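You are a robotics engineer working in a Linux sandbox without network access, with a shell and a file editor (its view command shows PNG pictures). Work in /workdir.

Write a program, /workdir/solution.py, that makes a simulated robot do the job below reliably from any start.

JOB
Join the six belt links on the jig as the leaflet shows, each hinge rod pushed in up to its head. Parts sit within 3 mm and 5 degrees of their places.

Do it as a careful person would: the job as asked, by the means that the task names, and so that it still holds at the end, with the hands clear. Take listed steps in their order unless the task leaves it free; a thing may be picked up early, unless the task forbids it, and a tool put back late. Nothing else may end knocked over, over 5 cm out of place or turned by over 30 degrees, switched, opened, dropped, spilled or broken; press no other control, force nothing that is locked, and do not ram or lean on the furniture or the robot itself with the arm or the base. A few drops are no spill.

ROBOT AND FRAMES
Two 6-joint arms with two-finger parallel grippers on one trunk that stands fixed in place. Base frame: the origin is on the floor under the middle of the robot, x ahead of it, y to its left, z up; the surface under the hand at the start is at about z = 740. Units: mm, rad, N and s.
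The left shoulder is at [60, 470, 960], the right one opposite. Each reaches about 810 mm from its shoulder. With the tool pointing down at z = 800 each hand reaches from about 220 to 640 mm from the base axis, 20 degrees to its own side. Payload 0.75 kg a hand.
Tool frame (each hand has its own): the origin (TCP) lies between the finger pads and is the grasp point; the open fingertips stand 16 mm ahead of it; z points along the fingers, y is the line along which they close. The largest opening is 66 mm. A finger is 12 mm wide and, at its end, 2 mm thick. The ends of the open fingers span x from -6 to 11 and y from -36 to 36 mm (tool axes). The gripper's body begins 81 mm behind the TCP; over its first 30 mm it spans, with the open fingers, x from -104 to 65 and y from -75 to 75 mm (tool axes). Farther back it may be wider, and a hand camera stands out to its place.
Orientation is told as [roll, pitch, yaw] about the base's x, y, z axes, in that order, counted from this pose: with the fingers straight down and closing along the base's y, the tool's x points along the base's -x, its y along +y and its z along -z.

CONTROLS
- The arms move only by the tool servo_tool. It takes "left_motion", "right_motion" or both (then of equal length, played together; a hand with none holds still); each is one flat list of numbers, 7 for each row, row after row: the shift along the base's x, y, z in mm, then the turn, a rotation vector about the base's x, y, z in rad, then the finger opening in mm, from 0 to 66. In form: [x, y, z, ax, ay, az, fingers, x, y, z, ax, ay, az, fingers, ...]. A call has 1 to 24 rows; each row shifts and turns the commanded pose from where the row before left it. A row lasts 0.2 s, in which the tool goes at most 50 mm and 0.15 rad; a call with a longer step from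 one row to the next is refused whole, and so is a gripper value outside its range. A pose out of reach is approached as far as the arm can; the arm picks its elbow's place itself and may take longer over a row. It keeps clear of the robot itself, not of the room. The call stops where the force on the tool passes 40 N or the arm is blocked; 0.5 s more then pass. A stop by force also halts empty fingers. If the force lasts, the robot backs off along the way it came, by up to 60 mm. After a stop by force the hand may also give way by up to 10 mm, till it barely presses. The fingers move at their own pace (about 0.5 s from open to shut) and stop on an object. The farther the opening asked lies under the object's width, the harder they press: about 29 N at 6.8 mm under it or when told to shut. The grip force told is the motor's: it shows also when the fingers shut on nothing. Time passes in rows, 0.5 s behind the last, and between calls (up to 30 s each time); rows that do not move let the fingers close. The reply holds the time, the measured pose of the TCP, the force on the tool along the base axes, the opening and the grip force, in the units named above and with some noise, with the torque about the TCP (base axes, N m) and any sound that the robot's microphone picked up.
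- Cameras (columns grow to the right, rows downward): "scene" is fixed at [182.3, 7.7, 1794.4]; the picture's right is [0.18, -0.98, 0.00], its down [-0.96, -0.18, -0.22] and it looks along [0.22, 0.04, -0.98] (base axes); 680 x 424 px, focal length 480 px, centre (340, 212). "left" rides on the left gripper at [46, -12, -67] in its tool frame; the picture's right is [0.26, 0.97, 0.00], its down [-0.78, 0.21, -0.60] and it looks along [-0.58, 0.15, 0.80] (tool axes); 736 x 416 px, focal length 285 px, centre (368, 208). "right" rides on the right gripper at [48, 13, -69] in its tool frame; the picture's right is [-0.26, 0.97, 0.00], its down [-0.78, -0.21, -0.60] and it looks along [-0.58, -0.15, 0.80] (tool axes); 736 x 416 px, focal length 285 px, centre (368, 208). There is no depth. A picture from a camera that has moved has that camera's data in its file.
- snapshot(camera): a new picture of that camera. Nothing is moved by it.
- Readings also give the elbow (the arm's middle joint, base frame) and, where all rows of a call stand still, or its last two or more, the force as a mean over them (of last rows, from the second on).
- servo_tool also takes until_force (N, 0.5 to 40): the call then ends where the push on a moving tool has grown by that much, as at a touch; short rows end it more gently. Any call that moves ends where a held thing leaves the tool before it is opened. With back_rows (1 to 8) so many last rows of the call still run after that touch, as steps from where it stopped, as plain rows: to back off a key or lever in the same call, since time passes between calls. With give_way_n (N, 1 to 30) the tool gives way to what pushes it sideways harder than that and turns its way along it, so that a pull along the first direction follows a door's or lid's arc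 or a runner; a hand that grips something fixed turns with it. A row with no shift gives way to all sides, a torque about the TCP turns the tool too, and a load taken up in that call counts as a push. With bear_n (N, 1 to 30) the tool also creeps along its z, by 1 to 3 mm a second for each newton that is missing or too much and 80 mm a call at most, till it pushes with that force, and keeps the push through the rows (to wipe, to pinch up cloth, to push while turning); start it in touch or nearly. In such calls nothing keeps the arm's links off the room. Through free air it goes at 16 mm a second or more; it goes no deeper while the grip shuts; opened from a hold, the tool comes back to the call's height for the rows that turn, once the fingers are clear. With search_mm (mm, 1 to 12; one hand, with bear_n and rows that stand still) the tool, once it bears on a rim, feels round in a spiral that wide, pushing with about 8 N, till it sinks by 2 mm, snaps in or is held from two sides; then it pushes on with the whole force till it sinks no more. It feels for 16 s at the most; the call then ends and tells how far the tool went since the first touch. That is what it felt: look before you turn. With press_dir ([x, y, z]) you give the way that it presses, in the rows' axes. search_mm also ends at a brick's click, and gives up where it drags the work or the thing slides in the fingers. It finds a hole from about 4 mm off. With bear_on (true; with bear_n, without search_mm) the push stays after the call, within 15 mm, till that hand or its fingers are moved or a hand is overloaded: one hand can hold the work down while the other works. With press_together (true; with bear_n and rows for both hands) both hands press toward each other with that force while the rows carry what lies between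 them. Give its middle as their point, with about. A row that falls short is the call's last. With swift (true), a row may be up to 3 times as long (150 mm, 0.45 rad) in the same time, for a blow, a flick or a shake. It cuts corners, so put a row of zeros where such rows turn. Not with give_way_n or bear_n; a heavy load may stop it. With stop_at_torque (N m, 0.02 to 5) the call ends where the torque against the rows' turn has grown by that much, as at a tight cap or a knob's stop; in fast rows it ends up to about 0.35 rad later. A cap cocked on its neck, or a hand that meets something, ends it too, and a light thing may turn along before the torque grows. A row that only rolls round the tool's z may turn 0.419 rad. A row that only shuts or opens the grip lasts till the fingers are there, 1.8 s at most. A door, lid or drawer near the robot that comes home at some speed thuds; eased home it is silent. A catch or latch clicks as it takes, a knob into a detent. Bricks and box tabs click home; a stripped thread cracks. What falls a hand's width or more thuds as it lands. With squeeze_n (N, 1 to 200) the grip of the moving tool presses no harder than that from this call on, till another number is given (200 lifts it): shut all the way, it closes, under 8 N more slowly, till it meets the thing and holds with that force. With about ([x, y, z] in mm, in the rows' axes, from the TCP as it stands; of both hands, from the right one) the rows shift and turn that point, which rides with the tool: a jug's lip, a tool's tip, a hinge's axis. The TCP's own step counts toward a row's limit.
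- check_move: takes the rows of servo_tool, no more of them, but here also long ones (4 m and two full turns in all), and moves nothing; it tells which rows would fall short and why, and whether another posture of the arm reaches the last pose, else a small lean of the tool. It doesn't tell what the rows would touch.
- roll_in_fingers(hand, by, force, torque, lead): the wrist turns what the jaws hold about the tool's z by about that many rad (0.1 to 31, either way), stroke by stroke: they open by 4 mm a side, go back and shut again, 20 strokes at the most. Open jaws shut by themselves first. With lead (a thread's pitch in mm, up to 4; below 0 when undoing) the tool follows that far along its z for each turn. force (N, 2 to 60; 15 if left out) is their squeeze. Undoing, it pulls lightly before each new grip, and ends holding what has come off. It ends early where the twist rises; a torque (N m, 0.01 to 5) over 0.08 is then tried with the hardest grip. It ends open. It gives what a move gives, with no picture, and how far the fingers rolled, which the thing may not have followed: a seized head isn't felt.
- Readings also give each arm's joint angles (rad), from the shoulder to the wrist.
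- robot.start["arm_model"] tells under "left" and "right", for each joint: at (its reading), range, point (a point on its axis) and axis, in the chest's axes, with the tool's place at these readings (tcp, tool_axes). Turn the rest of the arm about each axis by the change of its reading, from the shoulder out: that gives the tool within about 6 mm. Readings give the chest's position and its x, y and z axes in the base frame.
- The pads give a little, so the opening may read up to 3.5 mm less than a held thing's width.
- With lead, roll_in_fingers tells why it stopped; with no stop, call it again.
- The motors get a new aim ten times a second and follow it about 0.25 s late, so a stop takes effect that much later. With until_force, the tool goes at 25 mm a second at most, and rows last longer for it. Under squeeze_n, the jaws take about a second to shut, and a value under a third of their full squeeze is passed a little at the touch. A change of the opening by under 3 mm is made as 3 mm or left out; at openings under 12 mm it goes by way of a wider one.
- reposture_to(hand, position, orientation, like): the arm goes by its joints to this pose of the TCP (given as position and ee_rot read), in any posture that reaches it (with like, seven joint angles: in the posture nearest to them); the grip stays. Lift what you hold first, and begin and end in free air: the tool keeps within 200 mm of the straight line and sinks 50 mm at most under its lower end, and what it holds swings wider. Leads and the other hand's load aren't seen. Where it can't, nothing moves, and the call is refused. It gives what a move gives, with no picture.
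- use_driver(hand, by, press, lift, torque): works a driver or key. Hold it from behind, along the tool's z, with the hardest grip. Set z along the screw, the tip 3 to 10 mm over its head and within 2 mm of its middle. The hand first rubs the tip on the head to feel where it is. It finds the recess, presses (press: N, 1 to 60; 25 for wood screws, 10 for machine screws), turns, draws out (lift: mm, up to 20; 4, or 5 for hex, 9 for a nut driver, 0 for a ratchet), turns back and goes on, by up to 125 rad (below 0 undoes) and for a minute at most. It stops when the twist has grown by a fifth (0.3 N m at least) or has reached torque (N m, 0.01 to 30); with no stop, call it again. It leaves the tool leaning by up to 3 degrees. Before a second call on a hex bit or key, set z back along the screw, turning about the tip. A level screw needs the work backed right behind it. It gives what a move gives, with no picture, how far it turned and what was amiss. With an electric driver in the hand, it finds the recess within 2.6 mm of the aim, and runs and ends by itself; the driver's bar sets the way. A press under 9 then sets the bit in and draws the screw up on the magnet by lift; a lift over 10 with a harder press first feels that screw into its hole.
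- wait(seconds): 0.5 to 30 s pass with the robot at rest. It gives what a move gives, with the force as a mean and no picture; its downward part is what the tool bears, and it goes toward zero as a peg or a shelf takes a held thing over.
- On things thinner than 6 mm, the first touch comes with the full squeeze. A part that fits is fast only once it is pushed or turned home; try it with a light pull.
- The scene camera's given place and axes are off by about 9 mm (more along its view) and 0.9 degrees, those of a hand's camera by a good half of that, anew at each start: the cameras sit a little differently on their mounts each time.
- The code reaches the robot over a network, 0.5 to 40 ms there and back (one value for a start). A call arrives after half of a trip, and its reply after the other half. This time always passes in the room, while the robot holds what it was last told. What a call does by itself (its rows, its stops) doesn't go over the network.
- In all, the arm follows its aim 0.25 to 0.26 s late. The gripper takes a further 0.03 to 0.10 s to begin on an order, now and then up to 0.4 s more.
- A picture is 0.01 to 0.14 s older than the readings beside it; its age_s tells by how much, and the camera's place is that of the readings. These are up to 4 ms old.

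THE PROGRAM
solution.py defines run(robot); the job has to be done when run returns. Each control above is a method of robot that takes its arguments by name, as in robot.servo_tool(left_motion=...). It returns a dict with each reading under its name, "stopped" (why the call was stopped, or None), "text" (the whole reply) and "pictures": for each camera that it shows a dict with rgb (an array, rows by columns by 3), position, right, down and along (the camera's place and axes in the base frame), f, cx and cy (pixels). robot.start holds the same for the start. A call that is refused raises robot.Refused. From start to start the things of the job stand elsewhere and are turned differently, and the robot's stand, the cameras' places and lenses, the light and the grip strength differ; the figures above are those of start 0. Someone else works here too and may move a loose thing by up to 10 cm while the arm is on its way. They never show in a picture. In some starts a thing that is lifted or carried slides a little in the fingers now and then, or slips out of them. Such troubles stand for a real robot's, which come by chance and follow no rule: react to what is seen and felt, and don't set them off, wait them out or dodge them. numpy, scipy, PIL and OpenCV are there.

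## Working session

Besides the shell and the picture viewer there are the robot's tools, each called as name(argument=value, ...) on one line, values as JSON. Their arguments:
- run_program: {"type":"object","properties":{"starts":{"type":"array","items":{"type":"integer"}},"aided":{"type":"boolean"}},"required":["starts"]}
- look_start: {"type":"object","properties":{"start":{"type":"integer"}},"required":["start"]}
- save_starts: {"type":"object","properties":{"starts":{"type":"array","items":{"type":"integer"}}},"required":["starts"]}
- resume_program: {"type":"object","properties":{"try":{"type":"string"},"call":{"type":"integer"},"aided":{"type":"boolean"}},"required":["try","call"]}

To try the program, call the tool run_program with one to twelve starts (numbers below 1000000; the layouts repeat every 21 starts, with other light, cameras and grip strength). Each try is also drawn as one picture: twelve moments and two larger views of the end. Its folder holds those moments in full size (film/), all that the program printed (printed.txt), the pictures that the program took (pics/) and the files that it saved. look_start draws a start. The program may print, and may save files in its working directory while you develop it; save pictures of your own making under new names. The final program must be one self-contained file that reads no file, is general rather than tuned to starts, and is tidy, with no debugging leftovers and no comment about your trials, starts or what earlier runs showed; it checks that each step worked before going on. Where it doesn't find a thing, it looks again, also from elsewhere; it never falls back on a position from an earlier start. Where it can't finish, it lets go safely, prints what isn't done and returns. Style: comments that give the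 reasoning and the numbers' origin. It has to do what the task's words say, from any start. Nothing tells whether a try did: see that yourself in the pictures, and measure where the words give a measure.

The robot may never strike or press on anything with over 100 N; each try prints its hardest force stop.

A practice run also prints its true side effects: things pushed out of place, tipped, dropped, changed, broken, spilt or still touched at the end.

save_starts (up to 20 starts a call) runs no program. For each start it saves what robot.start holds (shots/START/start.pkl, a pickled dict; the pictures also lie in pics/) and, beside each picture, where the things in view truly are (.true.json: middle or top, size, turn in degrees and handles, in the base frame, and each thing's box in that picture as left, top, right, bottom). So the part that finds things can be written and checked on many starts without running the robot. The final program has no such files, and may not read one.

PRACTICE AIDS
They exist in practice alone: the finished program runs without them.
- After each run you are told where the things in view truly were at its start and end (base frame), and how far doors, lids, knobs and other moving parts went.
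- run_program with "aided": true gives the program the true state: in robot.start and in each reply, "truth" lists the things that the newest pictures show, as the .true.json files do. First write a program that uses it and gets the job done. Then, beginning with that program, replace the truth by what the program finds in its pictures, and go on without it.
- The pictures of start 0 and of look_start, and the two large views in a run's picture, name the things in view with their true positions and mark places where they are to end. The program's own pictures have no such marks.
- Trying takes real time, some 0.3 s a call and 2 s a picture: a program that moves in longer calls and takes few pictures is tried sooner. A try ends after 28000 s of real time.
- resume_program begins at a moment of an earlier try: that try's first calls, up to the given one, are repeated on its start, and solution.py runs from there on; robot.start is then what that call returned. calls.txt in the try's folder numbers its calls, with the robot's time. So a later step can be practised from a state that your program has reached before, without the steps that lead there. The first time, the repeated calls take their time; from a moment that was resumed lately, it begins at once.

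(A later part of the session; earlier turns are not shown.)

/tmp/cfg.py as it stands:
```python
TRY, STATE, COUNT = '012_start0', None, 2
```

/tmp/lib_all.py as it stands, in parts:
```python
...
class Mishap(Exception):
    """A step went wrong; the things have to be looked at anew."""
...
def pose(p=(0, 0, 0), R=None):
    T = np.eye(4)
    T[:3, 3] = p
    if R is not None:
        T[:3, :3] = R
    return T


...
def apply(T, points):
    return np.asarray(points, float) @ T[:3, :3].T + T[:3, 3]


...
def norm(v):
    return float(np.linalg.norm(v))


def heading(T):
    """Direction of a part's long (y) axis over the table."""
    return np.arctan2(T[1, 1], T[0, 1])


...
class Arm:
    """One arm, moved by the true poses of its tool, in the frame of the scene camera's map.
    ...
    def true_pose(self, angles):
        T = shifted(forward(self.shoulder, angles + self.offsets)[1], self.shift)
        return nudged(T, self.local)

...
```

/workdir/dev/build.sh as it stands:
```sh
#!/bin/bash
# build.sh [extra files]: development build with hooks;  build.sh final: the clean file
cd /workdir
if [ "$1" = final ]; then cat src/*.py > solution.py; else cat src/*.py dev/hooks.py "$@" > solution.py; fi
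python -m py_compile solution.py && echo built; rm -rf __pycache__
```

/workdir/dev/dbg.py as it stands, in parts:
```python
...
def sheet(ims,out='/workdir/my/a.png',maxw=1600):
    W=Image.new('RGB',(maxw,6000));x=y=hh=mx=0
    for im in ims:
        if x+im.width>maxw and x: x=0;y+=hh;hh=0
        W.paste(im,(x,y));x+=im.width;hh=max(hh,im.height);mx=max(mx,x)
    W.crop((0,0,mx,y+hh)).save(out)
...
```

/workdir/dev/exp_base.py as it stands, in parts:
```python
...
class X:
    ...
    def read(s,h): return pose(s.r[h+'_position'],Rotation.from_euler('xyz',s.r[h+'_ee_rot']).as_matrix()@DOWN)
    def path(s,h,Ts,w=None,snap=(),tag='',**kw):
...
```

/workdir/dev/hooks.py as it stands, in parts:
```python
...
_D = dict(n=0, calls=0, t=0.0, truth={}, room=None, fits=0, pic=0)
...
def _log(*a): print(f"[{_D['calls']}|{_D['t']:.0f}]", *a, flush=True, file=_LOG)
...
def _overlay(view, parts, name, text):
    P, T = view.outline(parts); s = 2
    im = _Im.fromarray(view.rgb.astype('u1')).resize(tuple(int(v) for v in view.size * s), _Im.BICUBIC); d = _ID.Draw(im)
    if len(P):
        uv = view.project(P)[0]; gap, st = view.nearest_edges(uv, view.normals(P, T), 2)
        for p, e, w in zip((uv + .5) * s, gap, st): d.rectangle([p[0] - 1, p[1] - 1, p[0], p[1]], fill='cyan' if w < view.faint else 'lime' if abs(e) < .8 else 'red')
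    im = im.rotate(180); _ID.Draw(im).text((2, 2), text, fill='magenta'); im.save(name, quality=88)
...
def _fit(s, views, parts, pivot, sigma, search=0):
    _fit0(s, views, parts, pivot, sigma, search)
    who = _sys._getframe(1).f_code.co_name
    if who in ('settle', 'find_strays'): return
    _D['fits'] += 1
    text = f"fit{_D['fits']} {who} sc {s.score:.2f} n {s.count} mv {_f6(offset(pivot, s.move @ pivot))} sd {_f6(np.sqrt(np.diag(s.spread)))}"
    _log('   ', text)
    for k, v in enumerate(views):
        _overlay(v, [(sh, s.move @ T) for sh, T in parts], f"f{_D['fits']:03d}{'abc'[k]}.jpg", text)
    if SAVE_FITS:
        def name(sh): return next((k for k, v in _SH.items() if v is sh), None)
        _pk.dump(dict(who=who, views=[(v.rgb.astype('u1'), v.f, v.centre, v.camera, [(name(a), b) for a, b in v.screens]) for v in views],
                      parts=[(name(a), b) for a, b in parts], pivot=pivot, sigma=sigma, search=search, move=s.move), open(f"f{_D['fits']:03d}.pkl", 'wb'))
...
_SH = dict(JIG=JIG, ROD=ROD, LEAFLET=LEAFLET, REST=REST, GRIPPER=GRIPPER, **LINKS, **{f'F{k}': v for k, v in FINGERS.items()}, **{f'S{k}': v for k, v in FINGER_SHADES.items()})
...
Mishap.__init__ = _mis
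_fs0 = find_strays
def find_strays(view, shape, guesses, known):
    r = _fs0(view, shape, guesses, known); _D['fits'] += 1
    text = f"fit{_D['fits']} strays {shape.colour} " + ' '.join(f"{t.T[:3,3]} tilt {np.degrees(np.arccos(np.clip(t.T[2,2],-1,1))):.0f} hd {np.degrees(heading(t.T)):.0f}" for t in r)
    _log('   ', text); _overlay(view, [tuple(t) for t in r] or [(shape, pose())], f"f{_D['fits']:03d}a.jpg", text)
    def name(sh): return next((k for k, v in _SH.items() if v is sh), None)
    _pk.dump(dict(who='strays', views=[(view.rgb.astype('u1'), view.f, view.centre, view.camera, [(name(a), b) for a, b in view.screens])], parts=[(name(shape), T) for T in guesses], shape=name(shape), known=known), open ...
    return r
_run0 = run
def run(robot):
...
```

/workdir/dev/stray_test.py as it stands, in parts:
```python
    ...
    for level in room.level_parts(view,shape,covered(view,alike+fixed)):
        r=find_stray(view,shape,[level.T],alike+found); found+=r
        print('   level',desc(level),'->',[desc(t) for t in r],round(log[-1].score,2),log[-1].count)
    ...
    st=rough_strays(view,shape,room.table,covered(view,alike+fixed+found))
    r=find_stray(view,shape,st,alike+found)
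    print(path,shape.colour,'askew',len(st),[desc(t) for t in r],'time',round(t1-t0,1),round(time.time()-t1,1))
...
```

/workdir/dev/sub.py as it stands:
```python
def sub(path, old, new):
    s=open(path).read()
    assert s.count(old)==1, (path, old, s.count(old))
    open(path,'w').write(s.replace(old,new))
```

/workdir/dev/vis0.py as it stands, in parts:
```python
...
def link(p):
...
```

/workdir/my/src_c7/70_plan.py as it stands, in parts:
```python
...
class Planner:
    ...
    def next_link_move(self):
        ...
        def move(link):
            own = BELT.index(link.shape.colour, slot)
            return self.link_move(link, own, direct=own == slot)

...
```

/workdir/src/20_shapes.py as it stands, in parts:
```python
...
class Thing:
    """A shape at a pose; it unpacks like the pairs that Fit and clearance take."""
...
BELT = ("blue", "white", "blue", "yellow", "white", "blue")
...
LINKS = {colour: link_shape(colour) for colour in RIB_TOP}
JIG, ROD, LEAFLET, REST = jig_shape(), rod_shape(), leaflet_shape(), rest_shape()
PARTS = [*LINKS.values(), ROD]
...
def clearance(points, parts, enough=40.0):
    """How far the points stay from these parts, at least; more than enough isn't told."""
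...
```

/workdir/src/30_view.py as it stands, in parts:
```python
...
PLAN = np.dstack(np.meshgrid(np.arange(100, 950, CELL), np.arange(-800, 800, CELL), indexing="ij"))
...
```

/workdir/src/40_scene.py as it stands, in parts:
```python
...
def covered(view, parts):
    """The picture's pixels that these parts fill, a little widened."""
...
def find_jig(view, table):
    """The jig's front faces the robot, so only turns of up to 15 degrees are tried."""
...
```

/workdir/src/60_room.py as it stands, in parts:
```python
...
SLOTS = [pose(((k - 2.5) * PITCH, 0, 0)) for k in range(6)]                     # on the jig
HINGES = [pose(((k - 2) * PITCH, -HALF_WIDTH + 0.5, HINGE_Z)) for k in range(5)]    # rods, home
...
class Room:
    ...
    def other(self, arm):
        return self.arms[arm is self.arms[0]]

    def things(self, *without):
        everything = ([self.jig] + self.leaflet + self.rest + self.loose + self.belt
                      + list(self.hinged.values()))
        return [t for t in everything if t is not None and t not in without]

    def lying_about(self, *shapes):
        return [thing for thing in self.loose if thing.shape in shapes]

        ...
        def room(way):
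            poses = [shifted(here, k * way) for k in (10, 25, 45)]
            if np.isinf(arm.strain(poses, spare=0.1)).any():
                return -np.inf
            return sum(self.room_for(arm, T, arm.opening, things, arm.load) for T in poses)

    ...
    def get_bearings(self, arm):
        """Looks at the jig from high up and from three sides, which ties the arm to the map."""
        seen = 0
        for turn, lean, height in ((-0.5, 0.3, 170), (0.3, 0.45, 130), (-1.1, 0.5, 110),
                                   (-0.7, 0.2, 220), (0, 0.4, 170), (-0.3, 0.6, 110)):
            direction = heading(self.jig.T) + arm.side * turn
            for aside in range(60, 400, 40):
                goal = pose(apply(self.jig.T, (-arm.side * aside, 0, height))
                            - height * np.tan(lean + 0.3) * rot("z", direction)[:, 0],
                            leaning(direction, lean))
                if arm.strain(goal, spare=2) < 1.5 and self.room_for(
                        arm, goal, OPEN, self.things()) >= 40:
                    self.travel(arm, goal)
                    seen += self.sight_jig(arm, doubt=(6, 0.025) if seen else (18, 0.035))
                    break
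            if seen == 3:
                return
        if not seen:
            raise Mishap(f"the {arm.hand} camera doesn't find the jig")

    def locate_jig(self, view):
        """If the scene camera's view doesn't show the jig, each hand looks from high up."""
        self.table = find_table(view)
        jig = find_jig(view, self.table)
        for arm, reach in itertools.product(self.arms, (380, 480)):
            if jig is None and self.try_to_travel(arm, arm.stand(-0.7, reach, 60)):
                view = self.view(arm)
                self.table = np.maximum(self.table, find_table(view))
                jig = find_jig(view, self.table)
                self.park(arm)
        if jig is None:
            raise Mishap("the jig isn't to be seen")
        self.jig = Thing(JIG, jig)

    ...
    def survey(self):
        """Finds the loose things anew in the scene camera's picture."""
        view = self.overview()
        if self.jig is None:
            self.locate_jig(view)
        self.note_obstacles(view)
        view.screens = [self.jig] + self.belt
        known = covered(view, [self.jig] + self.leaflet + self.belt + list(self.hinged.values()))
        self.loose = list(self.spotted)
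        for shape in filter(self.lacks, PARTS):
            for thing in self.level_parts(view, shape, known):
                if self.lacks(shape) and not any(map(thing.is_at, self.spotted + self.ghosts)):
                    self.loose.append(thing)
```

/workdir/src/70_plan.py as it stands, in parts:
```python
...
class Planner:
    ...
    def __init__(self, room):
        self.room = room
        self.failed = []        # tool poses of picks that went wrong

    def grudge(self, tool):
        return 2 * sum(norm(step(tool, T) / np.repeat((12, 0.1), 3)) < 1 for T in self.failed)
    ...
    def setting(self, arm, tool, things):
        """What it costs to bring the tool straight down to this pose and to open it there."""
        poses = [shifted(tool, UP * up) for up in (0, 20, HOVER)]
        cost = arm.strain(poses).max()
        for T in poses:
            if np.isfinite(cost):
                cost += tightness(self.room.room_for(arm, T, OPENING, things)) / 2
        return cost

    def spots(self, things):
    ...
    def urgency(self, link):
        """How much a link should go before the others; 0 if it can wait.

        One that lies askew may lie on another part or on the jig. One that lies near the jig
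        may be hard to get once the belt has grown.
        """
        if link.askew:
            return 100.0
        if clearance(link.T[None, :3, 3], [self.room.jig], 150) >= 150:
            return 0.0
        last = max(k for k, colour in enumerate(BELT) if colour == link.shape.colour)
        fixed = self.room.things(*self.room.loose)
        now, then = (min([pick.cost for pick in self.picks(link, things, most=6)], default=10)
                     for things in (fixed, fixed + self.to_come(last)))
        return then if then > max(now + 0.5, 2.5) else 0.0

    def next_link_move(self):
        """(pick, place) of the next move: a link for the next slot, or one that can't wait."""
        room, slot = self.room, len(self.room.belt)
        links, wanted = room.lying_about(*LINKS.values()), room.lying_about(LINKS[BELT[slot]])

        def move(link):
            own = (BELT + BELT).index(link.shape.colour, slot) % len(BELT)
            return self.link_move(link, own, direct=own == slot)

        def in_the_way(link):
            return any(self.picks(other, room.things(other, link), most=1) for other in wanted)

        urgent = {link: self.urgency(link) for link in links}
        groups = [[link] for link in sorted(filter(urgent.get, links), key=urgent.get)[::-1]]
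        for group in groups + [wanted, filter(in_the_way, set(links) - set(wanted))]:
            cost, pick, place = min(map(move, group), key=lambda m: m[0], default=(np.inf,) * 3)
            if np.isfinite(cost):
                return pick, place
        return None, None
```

```bash
cd /workdir; cat > /tmp/e.py <<'EOF'
import sys; sys.path.insert(0,'dev')
from sub import sub
p='src/70_plan.py'
sub(p,'''            own = (BELT + BELT).index(link.shape.colour, slot) % len(BELT)
''','''            own = BELT.index(link.shape.colour, slot)
''')
sub(p,'''        links, wanted = room.lying_about(*LINKS.values()), room.lying_about(LINKS[BELT[slot]])
''','''        links = room.lying_about(*(LINKS[colour] for colour in BELT[slot:]))
        wanted = room.lying_about(LINKS[BELT[slot]])
''')
sub(p,'''            if np.isfinite(cost):
                return pick, place
''','''            if np.isfinite(cost):
                self.set_aside += [] if place is None else [Thing(pick.thing.shape, place)]
                return pick, place
''')
sub(p,'''        if clearance(link.T[None, :3, 3], [self.room.jig], 150) >= 150:
''','''        if (clearance(link.T[None, :3, 3], [self.room.jig], 150) >= 150
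                or any(map(link.is_at, self.set_aside))):
''')
sub(p,'''        self.failed = []        # tool poses of picks that went wrong
''','''        self.failed = []        # tool poses of picks that went wrong
        self.set_aside = []     # links as they were to be set on the table
''')
p='src/60_room.py'
sub(p,'''        known = covered(view, [self.jig] + self.leaflet + self.belt + list(self.hinged.values()))
        self.loose = list(self.spotted)
        for shape in filter(self.lacks, PARTS):
''','''        self.loose = list(self.spotted)
        for shape in filter(self.lacks, PARTS):
            known = covered(view, self.things(*self.rest))
''')
sub(p,'''        if not seen:
            raise Mishap(f"the {arm.hand} camera doesn't find the jig")
''','''        if not seen:
            self.jig = self.jig if self.other(arm).sightings else None
            raise Mishap(f"the {arm.hand} camera doesn't find the jig")
''')
sub(p,'''        jig = find_jig(view, self.table)
        for arm, reach''','''        jig = None if self.mishaps % 2 else find_jig(view, self.table)      # it may have misled
        for arm, reach''')
sub('dev/hooks.py',"if who in ('settle', 'find_strays'): return","if who in ('settle', 'find_stray'): return")
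s=open('dev/hooks.py').read()
a=s.index("_fs0 = find_strays"); b=s.index("_run0 = run")
s=s[:a]+'''_fs0 = find_stray
def find_stray(views, shape, starts, alike, **k):
    t0 = _time.process_time(); r = _fs0(views, shape, starts, alike, **k); _D['fits'] += 1; view = views[0]
    text = f"fit{_D['fits']} strays {shape.colour} views {len(views)} starts {len(starts)} cpu {_time.process_time()-t0:.0f} " + ' '.join(f"{t.T[:3,3]} tilt {np.degrees(np.arccos(np.clip(t.T[2,2],-1,1))):.0f} hd {np.degrees(heading(t.T)):.0f}" for t in r)
    _log('   ', text); _overlay(view, [tuple(t) for t in r] or [(shape, pose())], f"f{_D['fits']:03d}a.jpg", text)
    def name(sh): return next((k for k, v in _SH.items() if v is sh), None)
    _pk.dump(dict(who='strays', views=[(v.rgb.astype('u1'), v.f, v.centre, v.camera, [(name(a), b) for a, b in v.screens]) for v in views], parts=[(name(shape), T) for T in starts], shape=name(shape), alike=[t.T for t in alike], k=k), open(f"f{_D['fits']:03d}.pkl", 'wb'))
    return r
'''+s[b:]
open('dev/hooks.py','w').write(s)
s=open('dev/stray_test.py').read()
s=s.replace("find_stray(view,shape,[level.T],alike+found)","find_stray([view],shape,[level.T],alike+found,doubts=(4,))").replace("find_stray(view,shape,st,","find_stray([view],shape,st,")
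open('dev/stray_test.py','w').write(s)
EOF
python /tmp/e.py; python dev/stray_test.py runs/019_start25/f039.pkl runs/019_start38/f086.pkl runs/019_start38/f093.pkl runs/019_start38/f160.pkl runs/019_start38/f175.pkl runs/019_start38/f240.pkl; cat dev/survey_test.py | head -50; cat dev/resume_rods.py
```

```text
   level [500. 417. 740.] tilt 0 hd 48 -> ['[500. 417. 740.] tilt 1 hd 49'] 0.66 502
   level [612. 319. 740.] tilt 0 hd 163 -> ['[614. 319. 739.] tilt 1 hd 163'] 0.6 504
runs/019_start25/f039.pkl blue askew 0 [] time 0.9 1.0
   level [355. -56. 746.] tilt 2 hd -69 -> [] 0.79 75
runs/019_start38/f086.pkl orange askew 10 ['[361.  -7. 789.] tilt 42 hd -93'] time 2.5 2.7
   level [ 431. -179.  769.] tilt 0 hd 3 -> ['[ 431. -179.  769.] tilt 0 hd 3'] 0.81 126
   level [ 433. -219.  769.] tilt 0 hd 3 -> ['[ 433. -219.  769.] tilt 0 hd 3'] 0.82 126
   level [ 437. -299.  769.] tilt 0 hd 3 -> [] 0.77 128
   level [ 435. -259.  769.] tilt 0 hd 3 -> [] 0.85 127
   level [355. -54. 746.] tilt 2 hd -70 -> ['[355. -54. 746.] tilt 2 hd -70'] 0.96 126
runs/019_start38/f093.pkl orange askew 16 ['[ 424. -237.  783.] tilt 7 hd -9'] time 2.7 2.5
   level [ 430. -179.  769.] tilt 0 hd 3 -> ['[ 430. -179.  769.] tilt 0 hd 3'] 0.79 126
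   level [ 432. -220.  769.] tilt 0 hd 3 -> ['[ 433. -220.  769.] tilt 0 hd 3'] 0.78 126
   level [ 434. -258.  769.] tilt 0 hd -8 -> ['[ 434. -258.  769.] tilt 0 hd -8'] 0.74 126
   level [ 437. -300.  769.] tilt 0 hd 3 -> ['[ 437. -300.  769.] tilt 0 hd 3'] 0.77 126
runs/019_start38/f160.pkl orange askew 0 [] time 2.3 1.7
   level [ 430. -179.  769.] tilt 0 hd 3 -> ['[ 430. -179.  769.] tilt 0 hd 3'] 0.83 126
   level [ 432. -220.  769.] tilt 0 hd 3 -> ['[ 432. -220.  769.] tilt 0 hd 3'] 0.81 126
   level [ 437. -301.  769.] tilt 0 hd 3 -> ['[ 436. -300.  769.] tilt 0 hd 3'] 0.79 126
   level [ 441. -260.  769.] tilt 0 hd -7 -> ['[ 440. -259.  769.] tilt 1 hd -6'] 0.76 126
runs/019_start38/f175.pkl orange askew 0 [] time 2.3 1.6
   level [ 430. -180.  769.] tilt 0 hd 3 -> [] 0.74 126
   level [ 432. -220.  769.] tilt 0 hd 4 -> [] 0.77 126
   level [ 437. -302.  769.] tilt 0 hd 5 -> [] 0.78 126
   level [ 445. -261.  769.] tilt 0 hd -10 -> [] 0.7 126
runs/019_start38/f240.pkl orange askew 16 [] time 2.3 3.2
import sys,os,re; sys.path.insert(0,'dev')
from dbg import *
def truth(s):
    T=json.load(open(f'shots/{s if os.path.exists(f"shots/{s}") else s%21 if s%21<20 else 1007}/pics/000_scene.true.json'))['things']
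    return [(t['name'].split()[0].replace('hinge','orange'),np.array(t['centre'][:2]),t['yaw']) for t in T if 'link' in t['name'] or 'hinge' in t['name']]
def do(path):
    view=View(pic(path)); table=find_table(view)
    jig=find_jig(view,table)
    if jig is None: return view,[], 'NO JIG', None
    room=Room.__new__(Room); room.jig=Thing(JIG,jig); room.table=table; room.leaflet=[];room.rest=[];room.belt=[];room.hinged={};room.spotted=[];room.ghosts=[];room.arms=[]
    room.overview=lambda:View(pic(path))
    room.survey()
    txt=' '.join(f'{c[0]}{len(room.lying_about(s))}' for c,s in [*LINKS.items(),('r',ROD)])+f' leaflet{len(room.leaflet)} rest{len(room.rest)} table {(room.table>0).sum()*4/1e6:.2f}'
    s=int(re.search(r'(?:start|ov)(\d+)',path)[1]); tr=truth(s)
    m=np.zeros(2)
    for L in (room.lying_about(*LINKS.values()),room.loose):
      ds=[]
      for t in L:
        c=[x for x in tr if x[0]==t.shape.colour]
        if c:
            x=min(c,key=lambda x:norm(x[1]-t.middle[:2]-m)); ds.append((t,x[1]-t.middle[:2],np.degrees(heading(t.T))-x[2]-90))
      m=np.median([d[1] for d in ds],0)
    R=[x for x in tr if x[0]=='orange']; mid=np.mean([x[1] for x in R],0)
    for r in room.rest: txt+=f' rest {(mid-m-r.T[:2,3])@r.T[:2,:2]//1} {(np.degrees(heading(r.T))-R[0][2])%180-90:.0f}'
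    if any(np.cos(heading(t.T))<0 for t in room.lying_about(ROD)): txt+=' FLIPPED'
    for t,d,a in ds:
        a=(a+90)%180-90
        if norm(d-m)>14 or abs(a)>7: txt+=f' BAD {t.shape.colour}{t.middle[:2].round()} {(d-m).round()} {a:.0f}'
    return view,room.things(),txt+f' shift {m.round()}',room
if __name__=='__main__':
    ims=[]; L=open('my/parked.txt').read().split('\n')
    if sys.argv[1:]: L=[p for p in L if any(re.search(rf'(start|ov){s}\b',p) for s in sys.argv[1:])]
    for p in L:
        view,things,txt,room=do(p); print(p.split('/')[1],txt,flush=True)
        im=overlay(view,[tuple(t) for t in things if len(t.shape.edges)] or [(JIG,pose())],s=1,full=True,text=p.split('/')[1]+' '+txt,flip=False); d=ImageDraw.Draw(im)
        if room:
            c=cv2.findContours((room.table>0).astype('u1'),cv2.RETR_EXTERNAL,cv2.CHAIN_APPROX_SIMPLE)[0]
            if c:
                P=PLAN[c[0][:,0,1],c[0][:,0,0]]; uv=view.project(np.c_[P,np.full(len(P),TABLE)])[0]; d.line([tuple(x) for x in uv]+[tuple(uv[0])],fill='yellow')
            for t in room.rest:
                uv=view.project(apply(t.T,[(-100,-40,15),(100,-40,15),(100,40,15),(-100,40,15),(-100,-40,15)]))[0]; d.line([tuple(x) for x in uv],fill='blue')
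        ims.append(im)
    sheet(ims[:6],maxw=1400)
def dev_run(robot):
    import glob
    path = max(glob.glob('/workdir/runs/%s/state_*.pkl' % TRY), key=lambda p: int(p.split('_')[-1][:-4])) if STATE is None else '/workdir/runs/%s/state_%d.pkl' % (TRY, STATE)
    room = _load(robot, path); planner = Planner(room); _D['room'] = room
    for k in range(COUNT):
        room.survey()
        move_a_rod(room, planner)
    room.survey()
```

```bash
cd /workdir; cat > dev/drops.py <<'EOF'


# ================= development: open the fingers on the way, to practise picking parts up again
_DR = dict(plan=None, carries={'link': 0, 'rod': 0}, load=None, armed=None, rows=0)
_play0 = Arm.play
def _play(s, goals, **k):
    room = _D['room']
    if _DR['plan'] is None:
        rng = np.random.default_rng(int(abs(s.robot.start['left_position'][0]) * 10) + DROP_SEED)
        _DR['plan'] = {(kind, int(n)): (rng.uniform(10, 130) if rng.random() < 0.75 else None, int(rng.integers(3, 12)))
                       for kind, top, count in (('link', 9, N_LINK), ('rod', 7, N_ROD)) for n in rng.choice(np.arange(1, top), count, replace=False)}
        _log('DROP PLAN', _DR['plan'])
    if s.load and room and s.width == 0:
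        kind = 'rod' if s.load.shape is ROD else 'link'
        if _DR['load'] is not s.load:
            _DR['load'] = s.load; _DR['carries'][kind] += 1; _DR['rows'] = 0
            _DR['armed'] = _DR['plan'].get((kind, _DR['carries'][kind]))
        if _DR['armed']:
            near, rows = _DR['armed']
            hinge = min(set(range(5)) - room.closed)
            goal = apply(room.jig.T @ (HINGES[hinge] @ pose((0, -50, 0)) if kind == 'rod' else SLOTS[len(room.belt)]), (0, 0, 0))
            for n, q in enumerate(goals):
                _DR['rows'] += 1
                p = apply(s.true_pose(q) @ s.load.T, s.load.shape.middle)
                if (norm((p - goal)[:2]) < near + 30 * (kind == 'rod')) if near else _DR['rows'] > rows + 3:
                    _DR['armed'] = None
                    _play0(s, goals[:n + 1]); s.width = 24; _play0(s, [s.goal] * 4); s.width = 0; _play0(s, [s.goal] * 4)
                    _log('DROPPED', s.load.shape.colour, p, 'from goal', p - goal, 'opening', s.opening)
                    return 'the held thing left the tool'
    return _play0(s, goals, **k)
Arm.play = _play
EOF
echo "DROP_SEED, N_LINK, N_ROD = 0, 2, 2" > /tmp/cfg.py; dev/build.sh dev/drops.py /tmp/cfg.py; python dev/survey_test.py 1014 1034 52 1038 2>&1 | cut -c1-150
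```

```text
built
ov1014.png b3 y1 w1 r5 leaflet1 rest1 table 0.83 rest [  1. -10.] -1 shift [-8. 13.]
ov1034.png b3 y1 w2 r5 leaflet1 rest1 table 0.80 rest [-5. -9.] -2 shift [1. 1.]
023_start1038 b3 y1 w2 r4 leaflet1 rest1 table 0.90 rest [ 0. -9.] 0 shift [-8. 10.]
019_start52 b3 y1 w2 r5 leaflet1 rest1 table 0.82 rest [ 0. -8.] 0 shift [-10. -10.]
```

run_program(starts=[23,1014,38,1038])

```text
start 23: the program ran to its end; ended at 5183 s after 1635 calls; force stops 0; side effects: none; picture: runs/025_start23/film.png
truly, at the start (base frame, mm): blue belt link middle [359.0, -63.0, 754.0], turned -32.0 degrees; white flight link middle [397.0, 333.0, 765.0], turned 174.0 degrees; blue belt link middle [518.0, 17.0, 754.0], turned -83.0 degrees; yellow marker link middle [359.0, 206.0, 754.0], turned -14.0 degrees; white flight link middle [542.0, 264.0, 765.0], turned 148.0 degrees; blue belt link middle [522.0, 379.0, 754.0], turned 71.0 degrees; hinge rod middle [454.0, -224.0, 769.0], turned -118.0 degrees; hinge rod middle [436.0, -259.0, 769.0], turned -118.0 degrees; hinge rod middle [417.0, -295.0, 769.0], turned -118.0 degrees; hinge rod middle [399.0, -330.0, 769.0], turned -118.0 degrees; hinge rod middle [380.0, -365.0, 769.0], turned -118.0 degrees; notched rod rest middle [426.0, -299.0, 755.0], turned -118.0 degrees; leaflet middle [715.0, 70.0, 873.0], turned -93.0 degrees
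truly, at the end (base frame, mm): blue belt link middle [430.0, 35.0, 799.0], turned -90.0 degrees; white flight link middle [286.0, -11.0, 757.0], turned 85.0 degrees; blue belt link middle [430.0, 135.0, 799.0], turned -90.0 degrees; yellow marker link middle [430.0, -15.0, 799.0], turned 90.0 degrees; white flight link middle [430.0, 85.0, 810.0], turned 90.0 degrees; blue belt link middle [522.0, 379.0, 754.0], turned 71.0 degrees; hinge rod middle [454.0, -224.0, 769.0], turned -118.0 degrees; hinge rod middle [436.0, -259.0, 769.0], turned -118.0 degrees; hinge rod middle [417.0, -295.0, 769.0], turned -118.0 degrees; hinge rod middle [399.0, -330.0, 769.0], turned -118.0 degrees; hinge rod middle [380.0, -365.0, 769.0], turned -118.0 degrees
Trying again: the left arm stopped: the held thing left the tool
Trying again: no white link is to be had
Trying again: no white link is to be had
Trying again: no white link is to be had
Trying again: no white link is to be had
Trying again: no white link is to be had
Trying again: no white link is to be had
Trying again: no white link is to be had
Trying again: no white link is to be had
Trying again: no white link is to be had
Not done: link 5 from the left (white) isn't on the jig.
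Not done: link 6 from the left (blue) isn't on the jig.
Not done: the rod of hinge 1 from the left isn't home.
Not done: the rod of hinge 2 from the left isn't home.
Not done: the rod of hinge 3 from the left isn't home.
Not done: the rod of hinge 4 from the left isn't home.
Not done: the rod of hinge 5 from the left isn't home.

start 1014: the program ran to its end; ended at 6075 s after 1841 calls; force stops 0; side effects: none; picture: runs/025_start1014/film.png
truly, at the start (base frame, mm): blue belt link middle [360.0, 200.0, 754.0], turned 78.0 degrees; white flight link middle [546.0, 243.0, 765.0], turned -9.0 degrees; blue belt link middle [665.0, 329.0, 754.0], turned 25.0 degrees; yellow marker link middle [527.0, 541.0, 754.0], turned -16.0 degrees; white flight link middle [369.0, 426.0, 765.0], turned 37.0 degrees; blue belt link middle [654.0, 444.0, 754.0], turned -3.0 degrees; hinge rod middle [339.0, -44.0, 769.0], turned -81.0 degrees; hinge rod middle [345.0, -84.0, 769.0], turned -81.0 degrees; hinge rod middle [351.0, -123.0, 769.0], turned -81.0 degrees; hinge rod middle [357.0, -163.0, 769.0], turned -81.0 degrees; hinge rod middle [363.0, -202.0, 769.0], turned -81.0 degrees; notched rod rest middle [360.0, -122.0, 755.0], turned -81.0 degrees
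truly, at the end (base frame, mm): blue belt link middle [480.0, 235.0, 799.0], turned -90.0 degrees; white flight link middle [546.0, 243.0, 765.0], turned -9.0 degrees; blue belt link middle [480.0, 135.0, 799.0], turned 90.0 degrees; yellow marker link middle [480.0, 85.0, 799.0], turned -90.0 degrees; white flight link middle [480.0, 185.0, 810.0], turned -90.0 degrees; blue belt link middle [654.0, 444.0, 754.0], turned -3.0 degrees; hinge rod middle [339.0, -44.0, 769.0], turned -81.0 degrees; hinge rod middle [345.0, -84.0, 769.0], turned -81.0 degrees; hinge rod middle [351.0, -123.0, 769.0], turned -81.0 degrees; hinge rod middle [357.0, -163.0, 769.0], turned -81.0 degrees; hinge rod middle [363.0, -202.0, 769.0], turned -81.0 degrees
truly, parts that move: spares box lid flap turns from 90 (shut) to 0 (open) degrees: 0 at the start, 0 to 0 on the way, 0 at the end; spares box lid turns from 90 (shut) to 0 (open) degrees: 0 at the start, 0 to 0 on the way, 0 at the end
Trying again: no white link is to be had
Trying again: no white link is to be had
Trying again: no white link is to be had
Trying again: no white link is to be had
Trying again: no white link is to be had
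Trying again: no white link is to be had
Trying again: no white link is to be had
Trying again: no white link is to be had
Trying again: no white link is to be had
Trying again: no white link is to be had
Not done: link 5 from the left (white) isn't on the jig.
Not done: link 6 from the left (blue) isn't on the jig.
Not done: the rod of hinge 1 from the left isn't home.
Not done: the rod of hinge 2 from the left isn't home.
Not done: the rod of hinge 3 from the left isn't home.
Not done: the rod of hinge 4 from the left isn't home.
Not done: the rod of hinge 5 from the left isn't home.

start 38: the program ran to its end; ended at 5721 s after 1915 calls; force stops 0; side effects: none; picture: runs/025_start38/film.png
truly, at the start (base frame, mm): blue belt link middle [363.0, 266.0, 754.0], turned 37.0 degrees; white flight link middle [478.0, 466.0, 765.0], turned -43.0 degrees; blue belt link middle [580.0, 323.0, 754.0], turned 94.0 degrees; yellow marker link middle [443.0, 601.0, 754.0], turned 90.0 degrees; white flight link middle [570.0, 211.0, 765.0], turned -174.0 degrees; blue belt link middle [601.0, 514.0, 754.0], turned -77.0 degrees; hinge rod middle [470.0, -156.0, 769.0], turned -86.0 degrees; hinge rod middle [473.0, -196.0, 769.0], turned -86.0 degrees; hinge rod middle [475.0, -236.0, 769.0], turned -86.0 degrees; hinge rod middle [478.0, -276.0, 769.0], turned -86.0 degrees; hinge rod middle [481.0, -316.0, 769.0], turned -86.0 degrees; notched rod rest middle [485.0, -235.0, 755.0], turned -86.0 degrees
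truly, at the end (base frame, mm): blue belt link middle [480.0, 235.0, 799.0], turned -90.0 degrees; white flight link middle [480.0, 35.0, 810.0], turned -90.0 degrees; blue belt link middle [387.0, 303.0, 754.0], turned 65.0 degrees; yellow marker link middle [480.0, 86.0, 799.0], turned -90.0 degrees; white flight link middle [480.0, 185.0, 810.0], turned -90.0 degrees; blue belt link middle [480.0, 136.0, 799.0], turned -90.0 degrees; hinge rod middle [470.0, -156.0, 769.0], turned -86.0 degrees; hinge rod middle [473.0, -196.0, 769.0], turned -86.0 degrees; hinge rod middle [475.0, -236.0, 769.0], turned -86.0 degrees; hinge rod middle [478.0, -276.0, 769.0], turned -86.0 degrees; hinge rod middle [481.0, -316.0, 769.0], turned -86.0 degrees
Trying again: the left arm stopped: the held thing left the tool
Trying again: the left arm stopped: the held thing left the tool
solution.py:2356: RuntimeWarning: invalid value encountered in arccos
  _log(f"TAKE {p.thing.shape.colour}{' ASKEW' * p.thing.askew} {p.arm.hand} cost {p.cost:.1f} at {p.thing.T[:3,3]} lean {np.degrees(np.arccos(-p.tool[2,2])):.0f} tip {apply(p.hold.T,FINGER_TIP)} w {p.width} slide {p.slide} way {p.way}")
Trying again: the part isn't where it was
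Trying again: no blue link is to be had
Trying again: no blue link is to be had
Trying again: no blue link is to be had
Trying again: no blue link is to be had
Trying again: no blue link is to be had
Trying again: no blue link is to be had
Trying again: no blue link is to be had
Trying again: no blue link is to be had
Trying again: no blue link is to be had
Trying again: no blue link is to be had
Not done: link 6 from the left (blue) isn't on the jig.
Not done: the rod of hinge 1 from the left isn't home.
Not done: the rod of hinge 2 from the left isn't home.
Not done: the rod of hinge 3 from the left isn't home.
Not done: the rod of hinge 4 from the left isn't home.
Not done: the rod of hinge 5 from the left isn't home.

start 1038: the program ran to its end; ended at 2038 s after 898 calls; force stops 0; side effects: none; picture: runs/025_start1038/film.png
truly, at the start (base frame, mm): blue belt link middle [388.0, 367.0, 754.0], turned -25.0 degrees; white flight link middle [410.0, 560.0, 765.0], turned -98.0 degrees; blue belt link middle [569.0, 362.0, 754.0], turned -38.0 degrees; yellow marker link middle [294.0, 563.0, 754.0], turned 78.0 degrees; white flight link middle [330.0, 161.0, 765.0], turned -28.0 degrees; blue belt link middle [617.0, 610.0, 754.0], turned 37.0 degrees; hinge rod middle [343.0, 25.0, 769.0], turned -62.0 degrees; hinge rod middle [362.0, -10.0, 769.0], turned -62.0 degrees; hinge rod middle [381.0, -45.0, 769.0], turned -62.0 degrees; hinge rod middle [400.0, -80.0, 769.0], turned -62.0 degrees; hinge rod middle [419.0, -115.0, 769.0], turned -62.0 degrees; notched rod rest middle [389.0, -40.0, 755.0], turned -62.0 degrees; leaflet middle [785.0, 165.0, 873.0], turned -98.0 degrees
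truly, at the end (base frame, mm): blue belt link middle [480.0, 185.0, 799.0], turned 91.0 degrees; white flight link middle [480.0, 85.0, 810.0], turned 90.0 degrees; blue belt link middle [480.0, 285.0, 799.0], turned -89.0 degrees; yellow marker link middle [480.0, 135.0, 799.0], turned -90.0 degrees; white flight link middle [480.0, 235.0, 810.0], turned -89.0 degrees; blue belt link middle [480.0, 35.0, 799.0], turned 90.0 degrees; hinge rod middle [472.0, 260.0, 791.0], turned -89.0 degrees; hinge rod middle [471.0, 210.0, 791.0], turned -89.0 degrees; hinge rod middle [471.0, 160.0, 791.0], turned -89.0 degrees; hinge rod middle [471.0, 110.0, 791.0], turned -90.0 degrees; hinge rod middle [471.0, 60.0, 791.0], turned 90.0 degrees; spares box lid flap middle [425.0, -981.0, 741.0], turned to 0.0 degrees (shut 90.0, open 0.0); spares box left lid wing middle [326.0, -1071.0, 741.0], turned to 0.0 degrees (shut 90.0, open 0.0)
truly, parts that move: spares box lid flap turns from 90 (shut) to 0 (open) degrees: 0 at the start, 0 to 0 on the way, 0 at the end; spares box left lid wing turns from 90 (shut) to 0 (open) degrees: 0 at the start, 0 to 0 on the way, 0 at the end
Trying again: the left arm stopped: the held thing left the tool
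Trying again: the left arm stopped: stopped in row 3 (left hand): the held thing left the tool; the commanded pose is now the measured one
Trying again: the left arm stopped: stopped in row 4 (left hand): the held thing left the tool; the commanded pose is now the measured one
Trying again: the left arm stopped: the held thing left the tool
Trying again: the right arm stopped: the held thing left the tool
Trying again: the fingers have missed the part
Done: the six links are joined, and each rod was seen to be in up to its head.
```

```bash
cd /workdir; for s in 23 1014 38; do echo == $s; grep "DROP\|MISHAP\|TAKE\|SURVEY\|END\|strays.*tilt" runs/025_start$s/log.txt | cut -c1-210 | awk 'NR<=42'; tail -1 runs/025_start$s/log.txt; done
```

```text
== 23
[0|0] DROP PLAN {('link', 8): (None, 7), ('link', 6): (55.26849076351245, 7), ('rod', 4): (97.1469264708142, 3), ('rod', 1): (58.49609530595067, 8)}
[12|31] SURVEY belt 0 hinged [] links [('b', 541, 359), ('b', 377, -77), ('b', 535, 1), ('y', 378, 190), ('w', 416, 315), ('w', 561, 246)] rods 5 spotted 0
[27|75] SURVEY belt 0 hinged [] links [('b', 541, 359), ('b', 377, -77), ('b', 535, 0), ('y', 378, 190), ('w', 416, 315), ('w', 561, 246)] rods 5 spotted 0
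[42|118] SURVEY belt 0 hinged [] links [('b', 541, 359), ('b', 377, -77), ('b', 535, 0), ('y', 378, 190), ('w', 416, 315), ('w', 561, 246)] rods 5 spotted 0
[42|118] TAKE blue left cost 4.7 at [534.9   0.5 740. ] lean 28 tip [  0.  -14.   20.3] w 22.0 slide [10.  -0.1  0. ] way [-0. -0. -1.]
[85|203] SURVEY belt 1 hinged [] links [('b', 541, 359), ('b', 377, -77), ('y', 378, 190), ('w', 416, 315), ('w', 561, 246)] rods 5 spotted 0
[85|203] TAKE blue right cost 2.0 at [376.6 -77.1 740. ] lean 10 tip [  0.  -14.   18.9] w 12.4 slide [-32.    0.2   0. ] way [-0. -0. -1.]
[115|280] SURVEY belt 1 hinged [] links [('b', 341, -53), ('b', 541, 359), ('y', 378, 190), ('w', 416, 315), ('w', 561, 246)] rods 5 spotted 0
[115|280] TAKE white left cost 0.1 at [560.7 245.8 740. ] lean 28 tip [ 0.   8.  35.3] w 22.0 slide [0. 0. 0.] way [-0. -0. -1.]
[159|367] SURVEY belt 2 hinged [] links [('b', 341, -53), ('b', 541, 359), ('y', 378, 190), ('w', 416, 315)] rods 5 spotted 0
[159|367] TAKE blue left cost 0.1 at [340.6 -53.4 740. ] lean 28 tip [ 0.   8.  20.3] w 22.0 slide [0. 0. 0.] way [-0. -0. -1.]
[201|461] SURVEY belt 3 hinged [] links [('b', 541, 359), ('y', 378, 190), ('w', 416, 315)] rods 5 spotted 0
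[201|461] TAKE yellow left cost 0.5 at [378.2 189.7 740. ] lean 28 tip [ 0.   0.  20.3] w 22.0 slide [-10.    0.1   0. ] way [-0. -0. -1.]
[245|545] SURVEY belt 4 hinged [] links [('b', 541, 359), ('w', 416, 315)] rods 5 spotted 0
[245|545] TAKE white left cost 0.5 at [416.1 314.7 740. ] lean 46 tip [ 0.   0.  36.6] w 22.0 slide [0. 0. 0.] way [-0. -0. -1.]
[264|586] DROPPED white [406.9 -53.1 883. ] from goal [-40.1  27.3  98. ] opening 0.0
[264|586] MISHAP the left arm stopped: the held thing left the tool ['move_a_link', 'seat_link', 'travel', 'try_to_travel', 'go']
[271|605] SURVEY belt 4 hinged [] links [('b', 541, 359)] rods 5 spotted 0
[441|1219] MISHAP no white link is to be had ['<module>', 'run', 'run', 'work', 'move_a_link']
[444|1221] SURVEY belt 4 hinged [] links [('b', 541, 359)] rods 5 spotted 0
[590|1723] MISHAP no white link is to be had ['<module>', 'run', 'run', 'work', 'move_a_link']
[593|1725] SURVEY belt 4 hinged [] links [('b', 541, 359)] rods 5 spotted 0
[739|2219] MISHAP no white link is to be had ['<module>', 'run', 'run', 'work', 'move_a_link']
[742|2221] SURVEY belt 4 hinged [] links [('b', 541, 359)] rods 5 spotted 0
[888|2711] MISHAP no white link is to be had ['<module>', 'run', 'run', 'work', 'move_a_link']
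[891|2713] SURVEY belt 4 hinged [] links [('b', 541, 359)] rods 5 spotted 0
[1037|3203] MISHAP no white link is to be had ['<module>', 'run', 'run', 'work', 'move_a_link']
[1040|3205] SURVEY belt 4 hinged [] links [('b', 541, 359)] rods 5 spotted 0
[1186|3691] MISHAP no white link is to be had ['<module>', 'run', 'run', 'work', 'move_a_link']
[1189|3693] SURVEY belt 4 hinged [] links [('b', 541, 359)] rods 5 spotted 0
[1335|4185] MISHAP no white link is to be had ['<module>', 'run', 'run', 'work', 'move_a_link']
[1338|4187] SURVEY belt 4 hinged [] links [('b', 541, 359)] rods 5 spotted 0
[1484|4684] MISHAP no white link is to be had ['<module>', 'run', 'run', 'work', 'move_a_link']
[1487|4686] SURVEY belt 4 hinged [] links [('b', 541, 359)] rods 5 spotted 0
[1633|5181] MISHAP no white link is to be had ['<module>', 'run', 'run', 'work', 'move_a_link']
[1635|5183] END real 5048 cpu 801 pics 297
[1635|5183] END real 5048 cpu 801 pics 297
== 1014
[0|0] DROP PLAN {('link', 8): (None, 10), ('link', 5): (100.52328930521416, 8), ('rod', 3): (109.75226345143194, 6), ('rod', 2): (114.36678438064999, 6)}
[20|58] SURVEY belt 0 hinged [] links [('b', 668, 432), ('b', 368, 189), ('b', 678, 316), ('y', 538, 531), ('w', 378, 417)] rods 5 spotted 0
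[42|130] SURVEY belt 0 hinged [] links [('b', 668, 432), ('b', 368, 189), ('b', 678, 316), ('y', 538, 531), ('w', 378, 417)] rods 5 spotted 0
[66|209] SURVEY belt 0 hinged [] links [('b', 668, 432), ('b', 368, 189), ('b', 678, 316), ('y', 538, 531), ('w', 378, 417)] rods 5 spotted 0
[162|543]     fit50 strays white views 1 starts 1 cpu 0 [381.2 415.6 737.4] tilt 1 hd 126
[214|720] TAKE blue left cost 0.1 at [368.4 189.3 740. ] lean 28 tip [ 0.   8.  20.3] w 22.0 slide [0. 0. 0.] way [-0. -0. -1.]
[264|837] SURVEY belt 1 hinged [] links [('b', 668, 432), ('b', 678, 316), ('y', 538, 531), ('w', 378, 417)] rods 5 spotted 0
[264|837] TAKE white left cost 0.1 at [377.9 417.1 740. ] lean 28 tip [ 0.   8.  35.3] w 22.0 slide [0. 0. 0.] way [-0. -0. -1.]
[312|953] SURVEY belt 2 hinged [] links [('b', 668, 432), ('b', 678, 316), ('y', 538, 531)] rods 5 spotted 0
[312|953] TAKE blue left cost 0.3 at [678.3 316.2 740. ] lean 35 tip [ 0.   8.  20.9] w 22.0 slide [0. 0. 0.] way [-0. -0. -1.]
[359|1064] SURVEY belt 3 hinged [] links [('b', 668, 432), ('y', 538, 531)] rods 5 spotted 0
[359|1064] TAKE yellow left cost 0.1 at [537.9 531.  740. ] lean 28 tip [ 0.   8.  20.3] w 22.0 slide [0. 0. 0.] way [-0. -0. -1.]
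[408|1181] SURVEY belt 4 hinged [] links [('b', 668, 432)] rods 5 spotted 0
[408|1181] MISHAP no white link is to be had ['<module>', 'run', 'run', 'work', 'move_a_link']
[419|1218] SURVEY belt 4 hinged [] links [('b', 668, 432)] rods 5 spotted 0
[567|1737] MISHAP no white link is to be had ['<module>', 'run', 'run', 'work', 'move_a_link']
[578|1769] SURVEY belt 4 hinged [] links [('b', 668, 432)] rods 5 spotted 0
[726|2284] MISHAP no white link is to be had ['<module>', 'run', 'run', 'work', 'move_a_link']
[737|2315] SURVEY belt 4 hinged [] links [('b', 668, 432)] rods 5 spotted 0
[885|2823] MISHAP no white link is to be had ['<module>', 'run', 'run', 'work', 'move_a_link']
[896|2855] SURVEY belt 4 hinged [] links [('b', 668, 432)] rods 5 spotted 0
[1044|3365] MISHAP no white link is to be had ['<module>', 'run', 'run', 'work', 'move_a_link']
[1055|3396] SURVEY belt 4 hinged [] links [('b', 668, 432)] rods 5 spotted 0
[1203|3900] MISHAP no white link is to be had ['<module>', 'run', 'run', 'work', 'move_a_link']
[1214|3932] SURVEY belt 4 hinged [] links [('b', 668, 432)] rods 5 spotted 0
[1362|4439] MISHAP no white link is to be had ['<module>', 'run', 'run', 'work', 'move_a_link']
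[1373|4471] SURVEY belt 4 hinged [] links [('b', 668, 432)] rods 5 spotted 0
[1521|4986] MISHAP no white link is to be had ['<module>', 'run', 'run', 'work', 'move_a_link']
[1532|5018] SURVEY belt 4 hinged [] links [('b', 668, 432)] rods 5 spotted 0
[1680|5529] MISHAP no white link is to be had ['<module>', 'run', 'run', 'work', 'move_a_link']
[1691|5561] SURVEY belt 4 hinged [] links [('b', 668, 432)] rods 5 spotted 0
[1839|6073] MISHAP no white link is to be had ['<module>', 'run', 'run', 'work', 'move_a_link']
[1841|6075] END real 5588 cpu 867 pics 344
[1841|6075] END real 5588 cpu 867 pics 344
== 38
[0|0] DROP PLAN {('link', 3): (None, 4), ('link', 1): (50.1839011531267, 10), ('rod', 2): (None, 10), ('rod', 6): (22.4740686319771, 7)}
[12|31] SURVEY belt 0 hinged [] links [('b', 358, 246), ('b', 598, 492), ('b', 576, 301), ('y', 440, 579), ('w', 565, 190), ('w', 474, 445)] rods 5 spotted 0
[26|71] SURVEY belt 0 hinged [] links [('b', 358, 246), ('b', 598, 492), ('b', 576, 301), ('y', 440, 579), ('w', 565, 190), ('w', 474, 445)] rods 5 spotted 0
[42|118] SURVEY belt 0 hinged [] links [('b', 358, 246), ('b', 598, 492), ('b', 576, 301), ('y', 440, 579), ('w', 565, 190), ('w', 474, 445)] rods 5 spotted 0
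[42|118] TAKE blue left cost 0.2 at [576.2 301.2 740. ] lean 20 tip [ 0.   8.  19.7] w 22.0 slide [0. 0. 0.] way [-0. -0. -1.]
[66|164] DROPPED blue [438.6 214.8 832.9] from goal [-36.2  -0.   47.9] opening 0.0
[66|164] MISHAP the left arm stopped: the held thing left the tool ['move_a_link', 'seat_link', 'travel', 'try_to_travel', 'go']
[73|180] SURVEY belt 0 hinged [] links [('b', 598, 492), ('b', 356, 246), ('y', 440, 579), ('w', 565, 190), ('w', 474, 445)] rods 5 spotted 0
[86|233]     fit20 strays blue views 1 starts 1 cpu 0 [356.1 249.7 737.4] tilt 0 hd 127
[118|346]     fit34 strays blue views 1 starts 1 cpu 0 [357.6 247.4 737.1] tilt 1 hd 126
[131|376]     fit46 strays blue views 1 starts 1 cpu 0 [357.7 245.3 736.7] tilt 0 hd 127
[149|434]     fit55 strays blue views 1 starts 1 cpu 0 [600.1 493.9 738.9] tilt 1 hd 13
[175|528]     fit67 strays blue views 1 starts 1 cpu 0 [597.8 493.9 740.9] tilt 1 hd 13
[231|701] TAKE blue left cost 0.4 at [356.1 245.8 740. ] lean 10 tip [ 0.   8.  18.9] w 22.0 slide [0. 0. 0.] way [-0. -0. -1.]
[270|775] SURVEY belt 1 hinged [] links [('b', 598, 492), ('b', 385, 287), ('y', 440, 579), ('w', 565, 190), ('w', 474, 445)] rods 5 spotted 0
[270|775] TAKE white left cost 0.1 at [565.4 189.9 740. ] lean 28 tip [ 0.   8.  35.3] w 12.4 slide [0. 0. 0.] way [-0. -0. -1.]
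[289|818] DROPPED white [563.3 192.7 876.8] from goal [88.9 27.9 91.8] opening 0.0
[289|818] MISHAP the left arm stopped: the held thing left the tool ['move_a_link', 'seat_link', 'travel', 'try_to_travel', 'go']
[294|831] SURVEY belt 1 hinged [] links [('b', 598, 492), ('b', 385, 286), ('y', 440, 579), ('w', 474, 445), ('w', 567, 204)] rods 5 spotted 0
[299|848]     fit120 strays white views 1 starts 1 cpu 0 [568.4 203.8 740.5] tilt 2 hd 77
[302|861] TAKE white left cost 0.1 at [568.6 203.8 740. ] lean 28 tip [ 0.   8.  35.3] w 22.0 slide [0. 0. 0.] way [-0. -0. -1.]
[344|946] SURVEY belt 2 hinged [] links [('b', 598, 492), ('b', 385, 288), ('y', 440, 579), ('w', 474, 445)] rods 5 spotted 0
[344|946] TAKE blue left cost 0.6 at [385.3 287.8 740. ] lean nan tip [ 0.  8. 18.] w 22.0 slide [0. 0. 0.] way [-0. -0. -1.]
[349|966] MISHAP the part isn't where it was ['work', 'move_a_link', 'take', 'take', 'look_closely']
[356|982] SURVEY belt 2 hinged [] links [('b', 598, 492), ('b', 385, 287), ('y', 440, 579), ('w', 474, 445)] rods 5 spotted 0
[364|1012]     fit138 strays blue views 1 starts 29 cpu 6 [415.7 257.4 813.3] tilt 26 hd 162
[425|1202]     fit172 strays blue views 1 starts 1 cpu 0 [600.9 491.6 735.3] tilt 1 hd 13
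[451|1297]     fit185 strays blue views 1 starts 1 cpu 0 [599.1 492.2 735.7] tilt 1 hd 13
[507|1474] TAKE blue left cost 0.2 at [598.1 491.8 740. ] lean 20 tip [ 0.   8.  19.7] w 22.0 slide [0. 0. 0.] way [-0. -0. -1.]
[551|1553] SURVEY belt 3 hinged [] links [('y', 440, 579), ('w', 474, 445)] rods 5 spotted 0
[551|1553] TAKE yellow left cost 0.4 at [439.9 578.6 740. ] lean 10 tip [ 0.   8.  18.9] w 22.0 slide [0. 0. 0.] way [-0. -0. -1.]
[591|1632] SURVEY belt 4 hinged [] links [('w', 474, 445)] rods 5 spotted 0
[591|1632] TAKE white left cost 0.1 at [473.9 444.9 740. ] lean 28 tip [ 0.   8.  35.3] w 22.0 slide [0. 0. 0.] way [-0. -0. -1.]
[635|1720] SURVEY belt 5 hinged [] links [] rods 5 spotted 0
[635|1720] MISHAP no blue link is to be had ['<module>', 'run', 'run', 'work', 'move_a_link']
[638|1726] SURVEY belt 5 hinged [] links [] rods 5 spotted 0
[777|2170] MISHAP no blue link is to be had ['<module>', 'run', 'run', 'work', 'move_a_link']
[780|2172] SURVEY belt 5 hinged [] links [] rods 5 spotted 0
[919|2611] MISHAP no blue link is to be had ['<module>', 'run', 'run', 'work', 'move_a_link']
[922|2613] SURVEY belt 5 hinged [] links [] rods 5 spotted 0
[1061|3056] MISHAP no blue link is to be had ['<module>', 'run', 'run', 'work', 'move_a_link']
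[1064|3058] SURVEY belt 5 hinged [] links [] rods 5 spotted 0
[1915|5721] END real 5523 cpu 769 pics 376
```

```bash
cd /workdir; grep -n "strays" runs/025_start23/log.txt | head -5 | cut -c1-150; grep -n "strays" runs/025_start1014/log.txt | head -12 | cut -c1-150;  grep -n "strays" runs/025_start38/log.txt | sed -n '1,4p;/fit13[0-9]/p;/fit14[0-9]/p' | cut -c1-150
```

```text
141:[276|626]     fit68 strays white views 1 starts 27 cpu 5 
144:[284|663]     fit70 strays white views 1 starts 26 cpu 4 
147:[292|700]     fit72 strays white views 1 starts 29 cpu 5 
150:[300|738]     fit74 strays white views 1 starts 1 cpu 0 
153:[308|768]     fit76 strays white views 1 starts 1 cpu 0 
21:[71|229]     fit10 strays white views 1 starts 0 cpu 0 
23:[74|234]     fit12 strays white views 1 starts 6 cpu 1 
26:[82|264]     fit14 strays white views 1 starts 7 cpu 1 
28:[89|293]     fit16 strays white views 1 starts 8 cpu 1 
31:[92|302]     fit18 strays white views 1 starts 7 cpu 0 
33:[100|333]     fit20 strays white views 1 starts 0 cpu 0 
36:[107|359]     fit23 strays white views 1 starts 8 cpu 1 
38:[111|370]     fit25 strays white views 1 starts 3 cpu 0 
41:[114|378]     fit27 strays white views 1 starts 8 cpu 1 
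44:[118|388]     fit30 strays white views 1 starts 0 cpu 0 
47:[126|416]     fit33 strays white views 1 starts 0 cpu 0 
50:[133|439]     fit36 strays white views 1 starts 1 cpu 0 
34:[78|198]     fit16 strays blue views 1 starts 1 cpu 0 
35:[78|198]     fit17 strays blue views 1 starts 24 cpu 4 
38:[86|233]     fit19 strays blue views 1 starts 1 cpu 0 
39:[86|233]     fit20 strays blue views 1 starts 1 cpu 0 [356.1 249.7 737.4] tilt 0 hd 127
193:[361|1000]     fit135 strays blue views 1 starts 28 cpu 6 
196:[364|1012]     fit137 strays blue views 1 starts 1 cpu 0 
197:[364|1012]     fit138 strays blue views 1 starts 29 cpu 6 [415.7 257.4 813.3] tilt 26 hd 162
200:[367|1024]     fit140 strays blue views 2 starts 1 cpu 0 
203:[370|1030]     fit142 strays blue views 1 starts 1 cpu 0 
204:[370|1030]     fit143 strays blue views 1 starts 29 cpu 6 
207:[373|1043]     fit145 strays blue views 1 starts 0 cpu 0 
210:[376|1048]     fit148 strays blue views 1 starts 0 cpu 0 
```

```bash
cd /workdir; python - <<'EOF'
import sys; sys.path.insert(0,'dev')
from dbg import *
ims=[]
for p in ['025_start23/f068','025_start23/f070','025_start1014/f012','025_start1014/f016','025_start38/f017','025_start38/f135','025_start38/f138','025_start38/f140']:
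    ims.append(Image.open(f'runs/{p}a.jpg').resize((736,416),Image.LANCZOS))
sheet(ims,maxw=1500)
EOF
```

```text
(no output)
```

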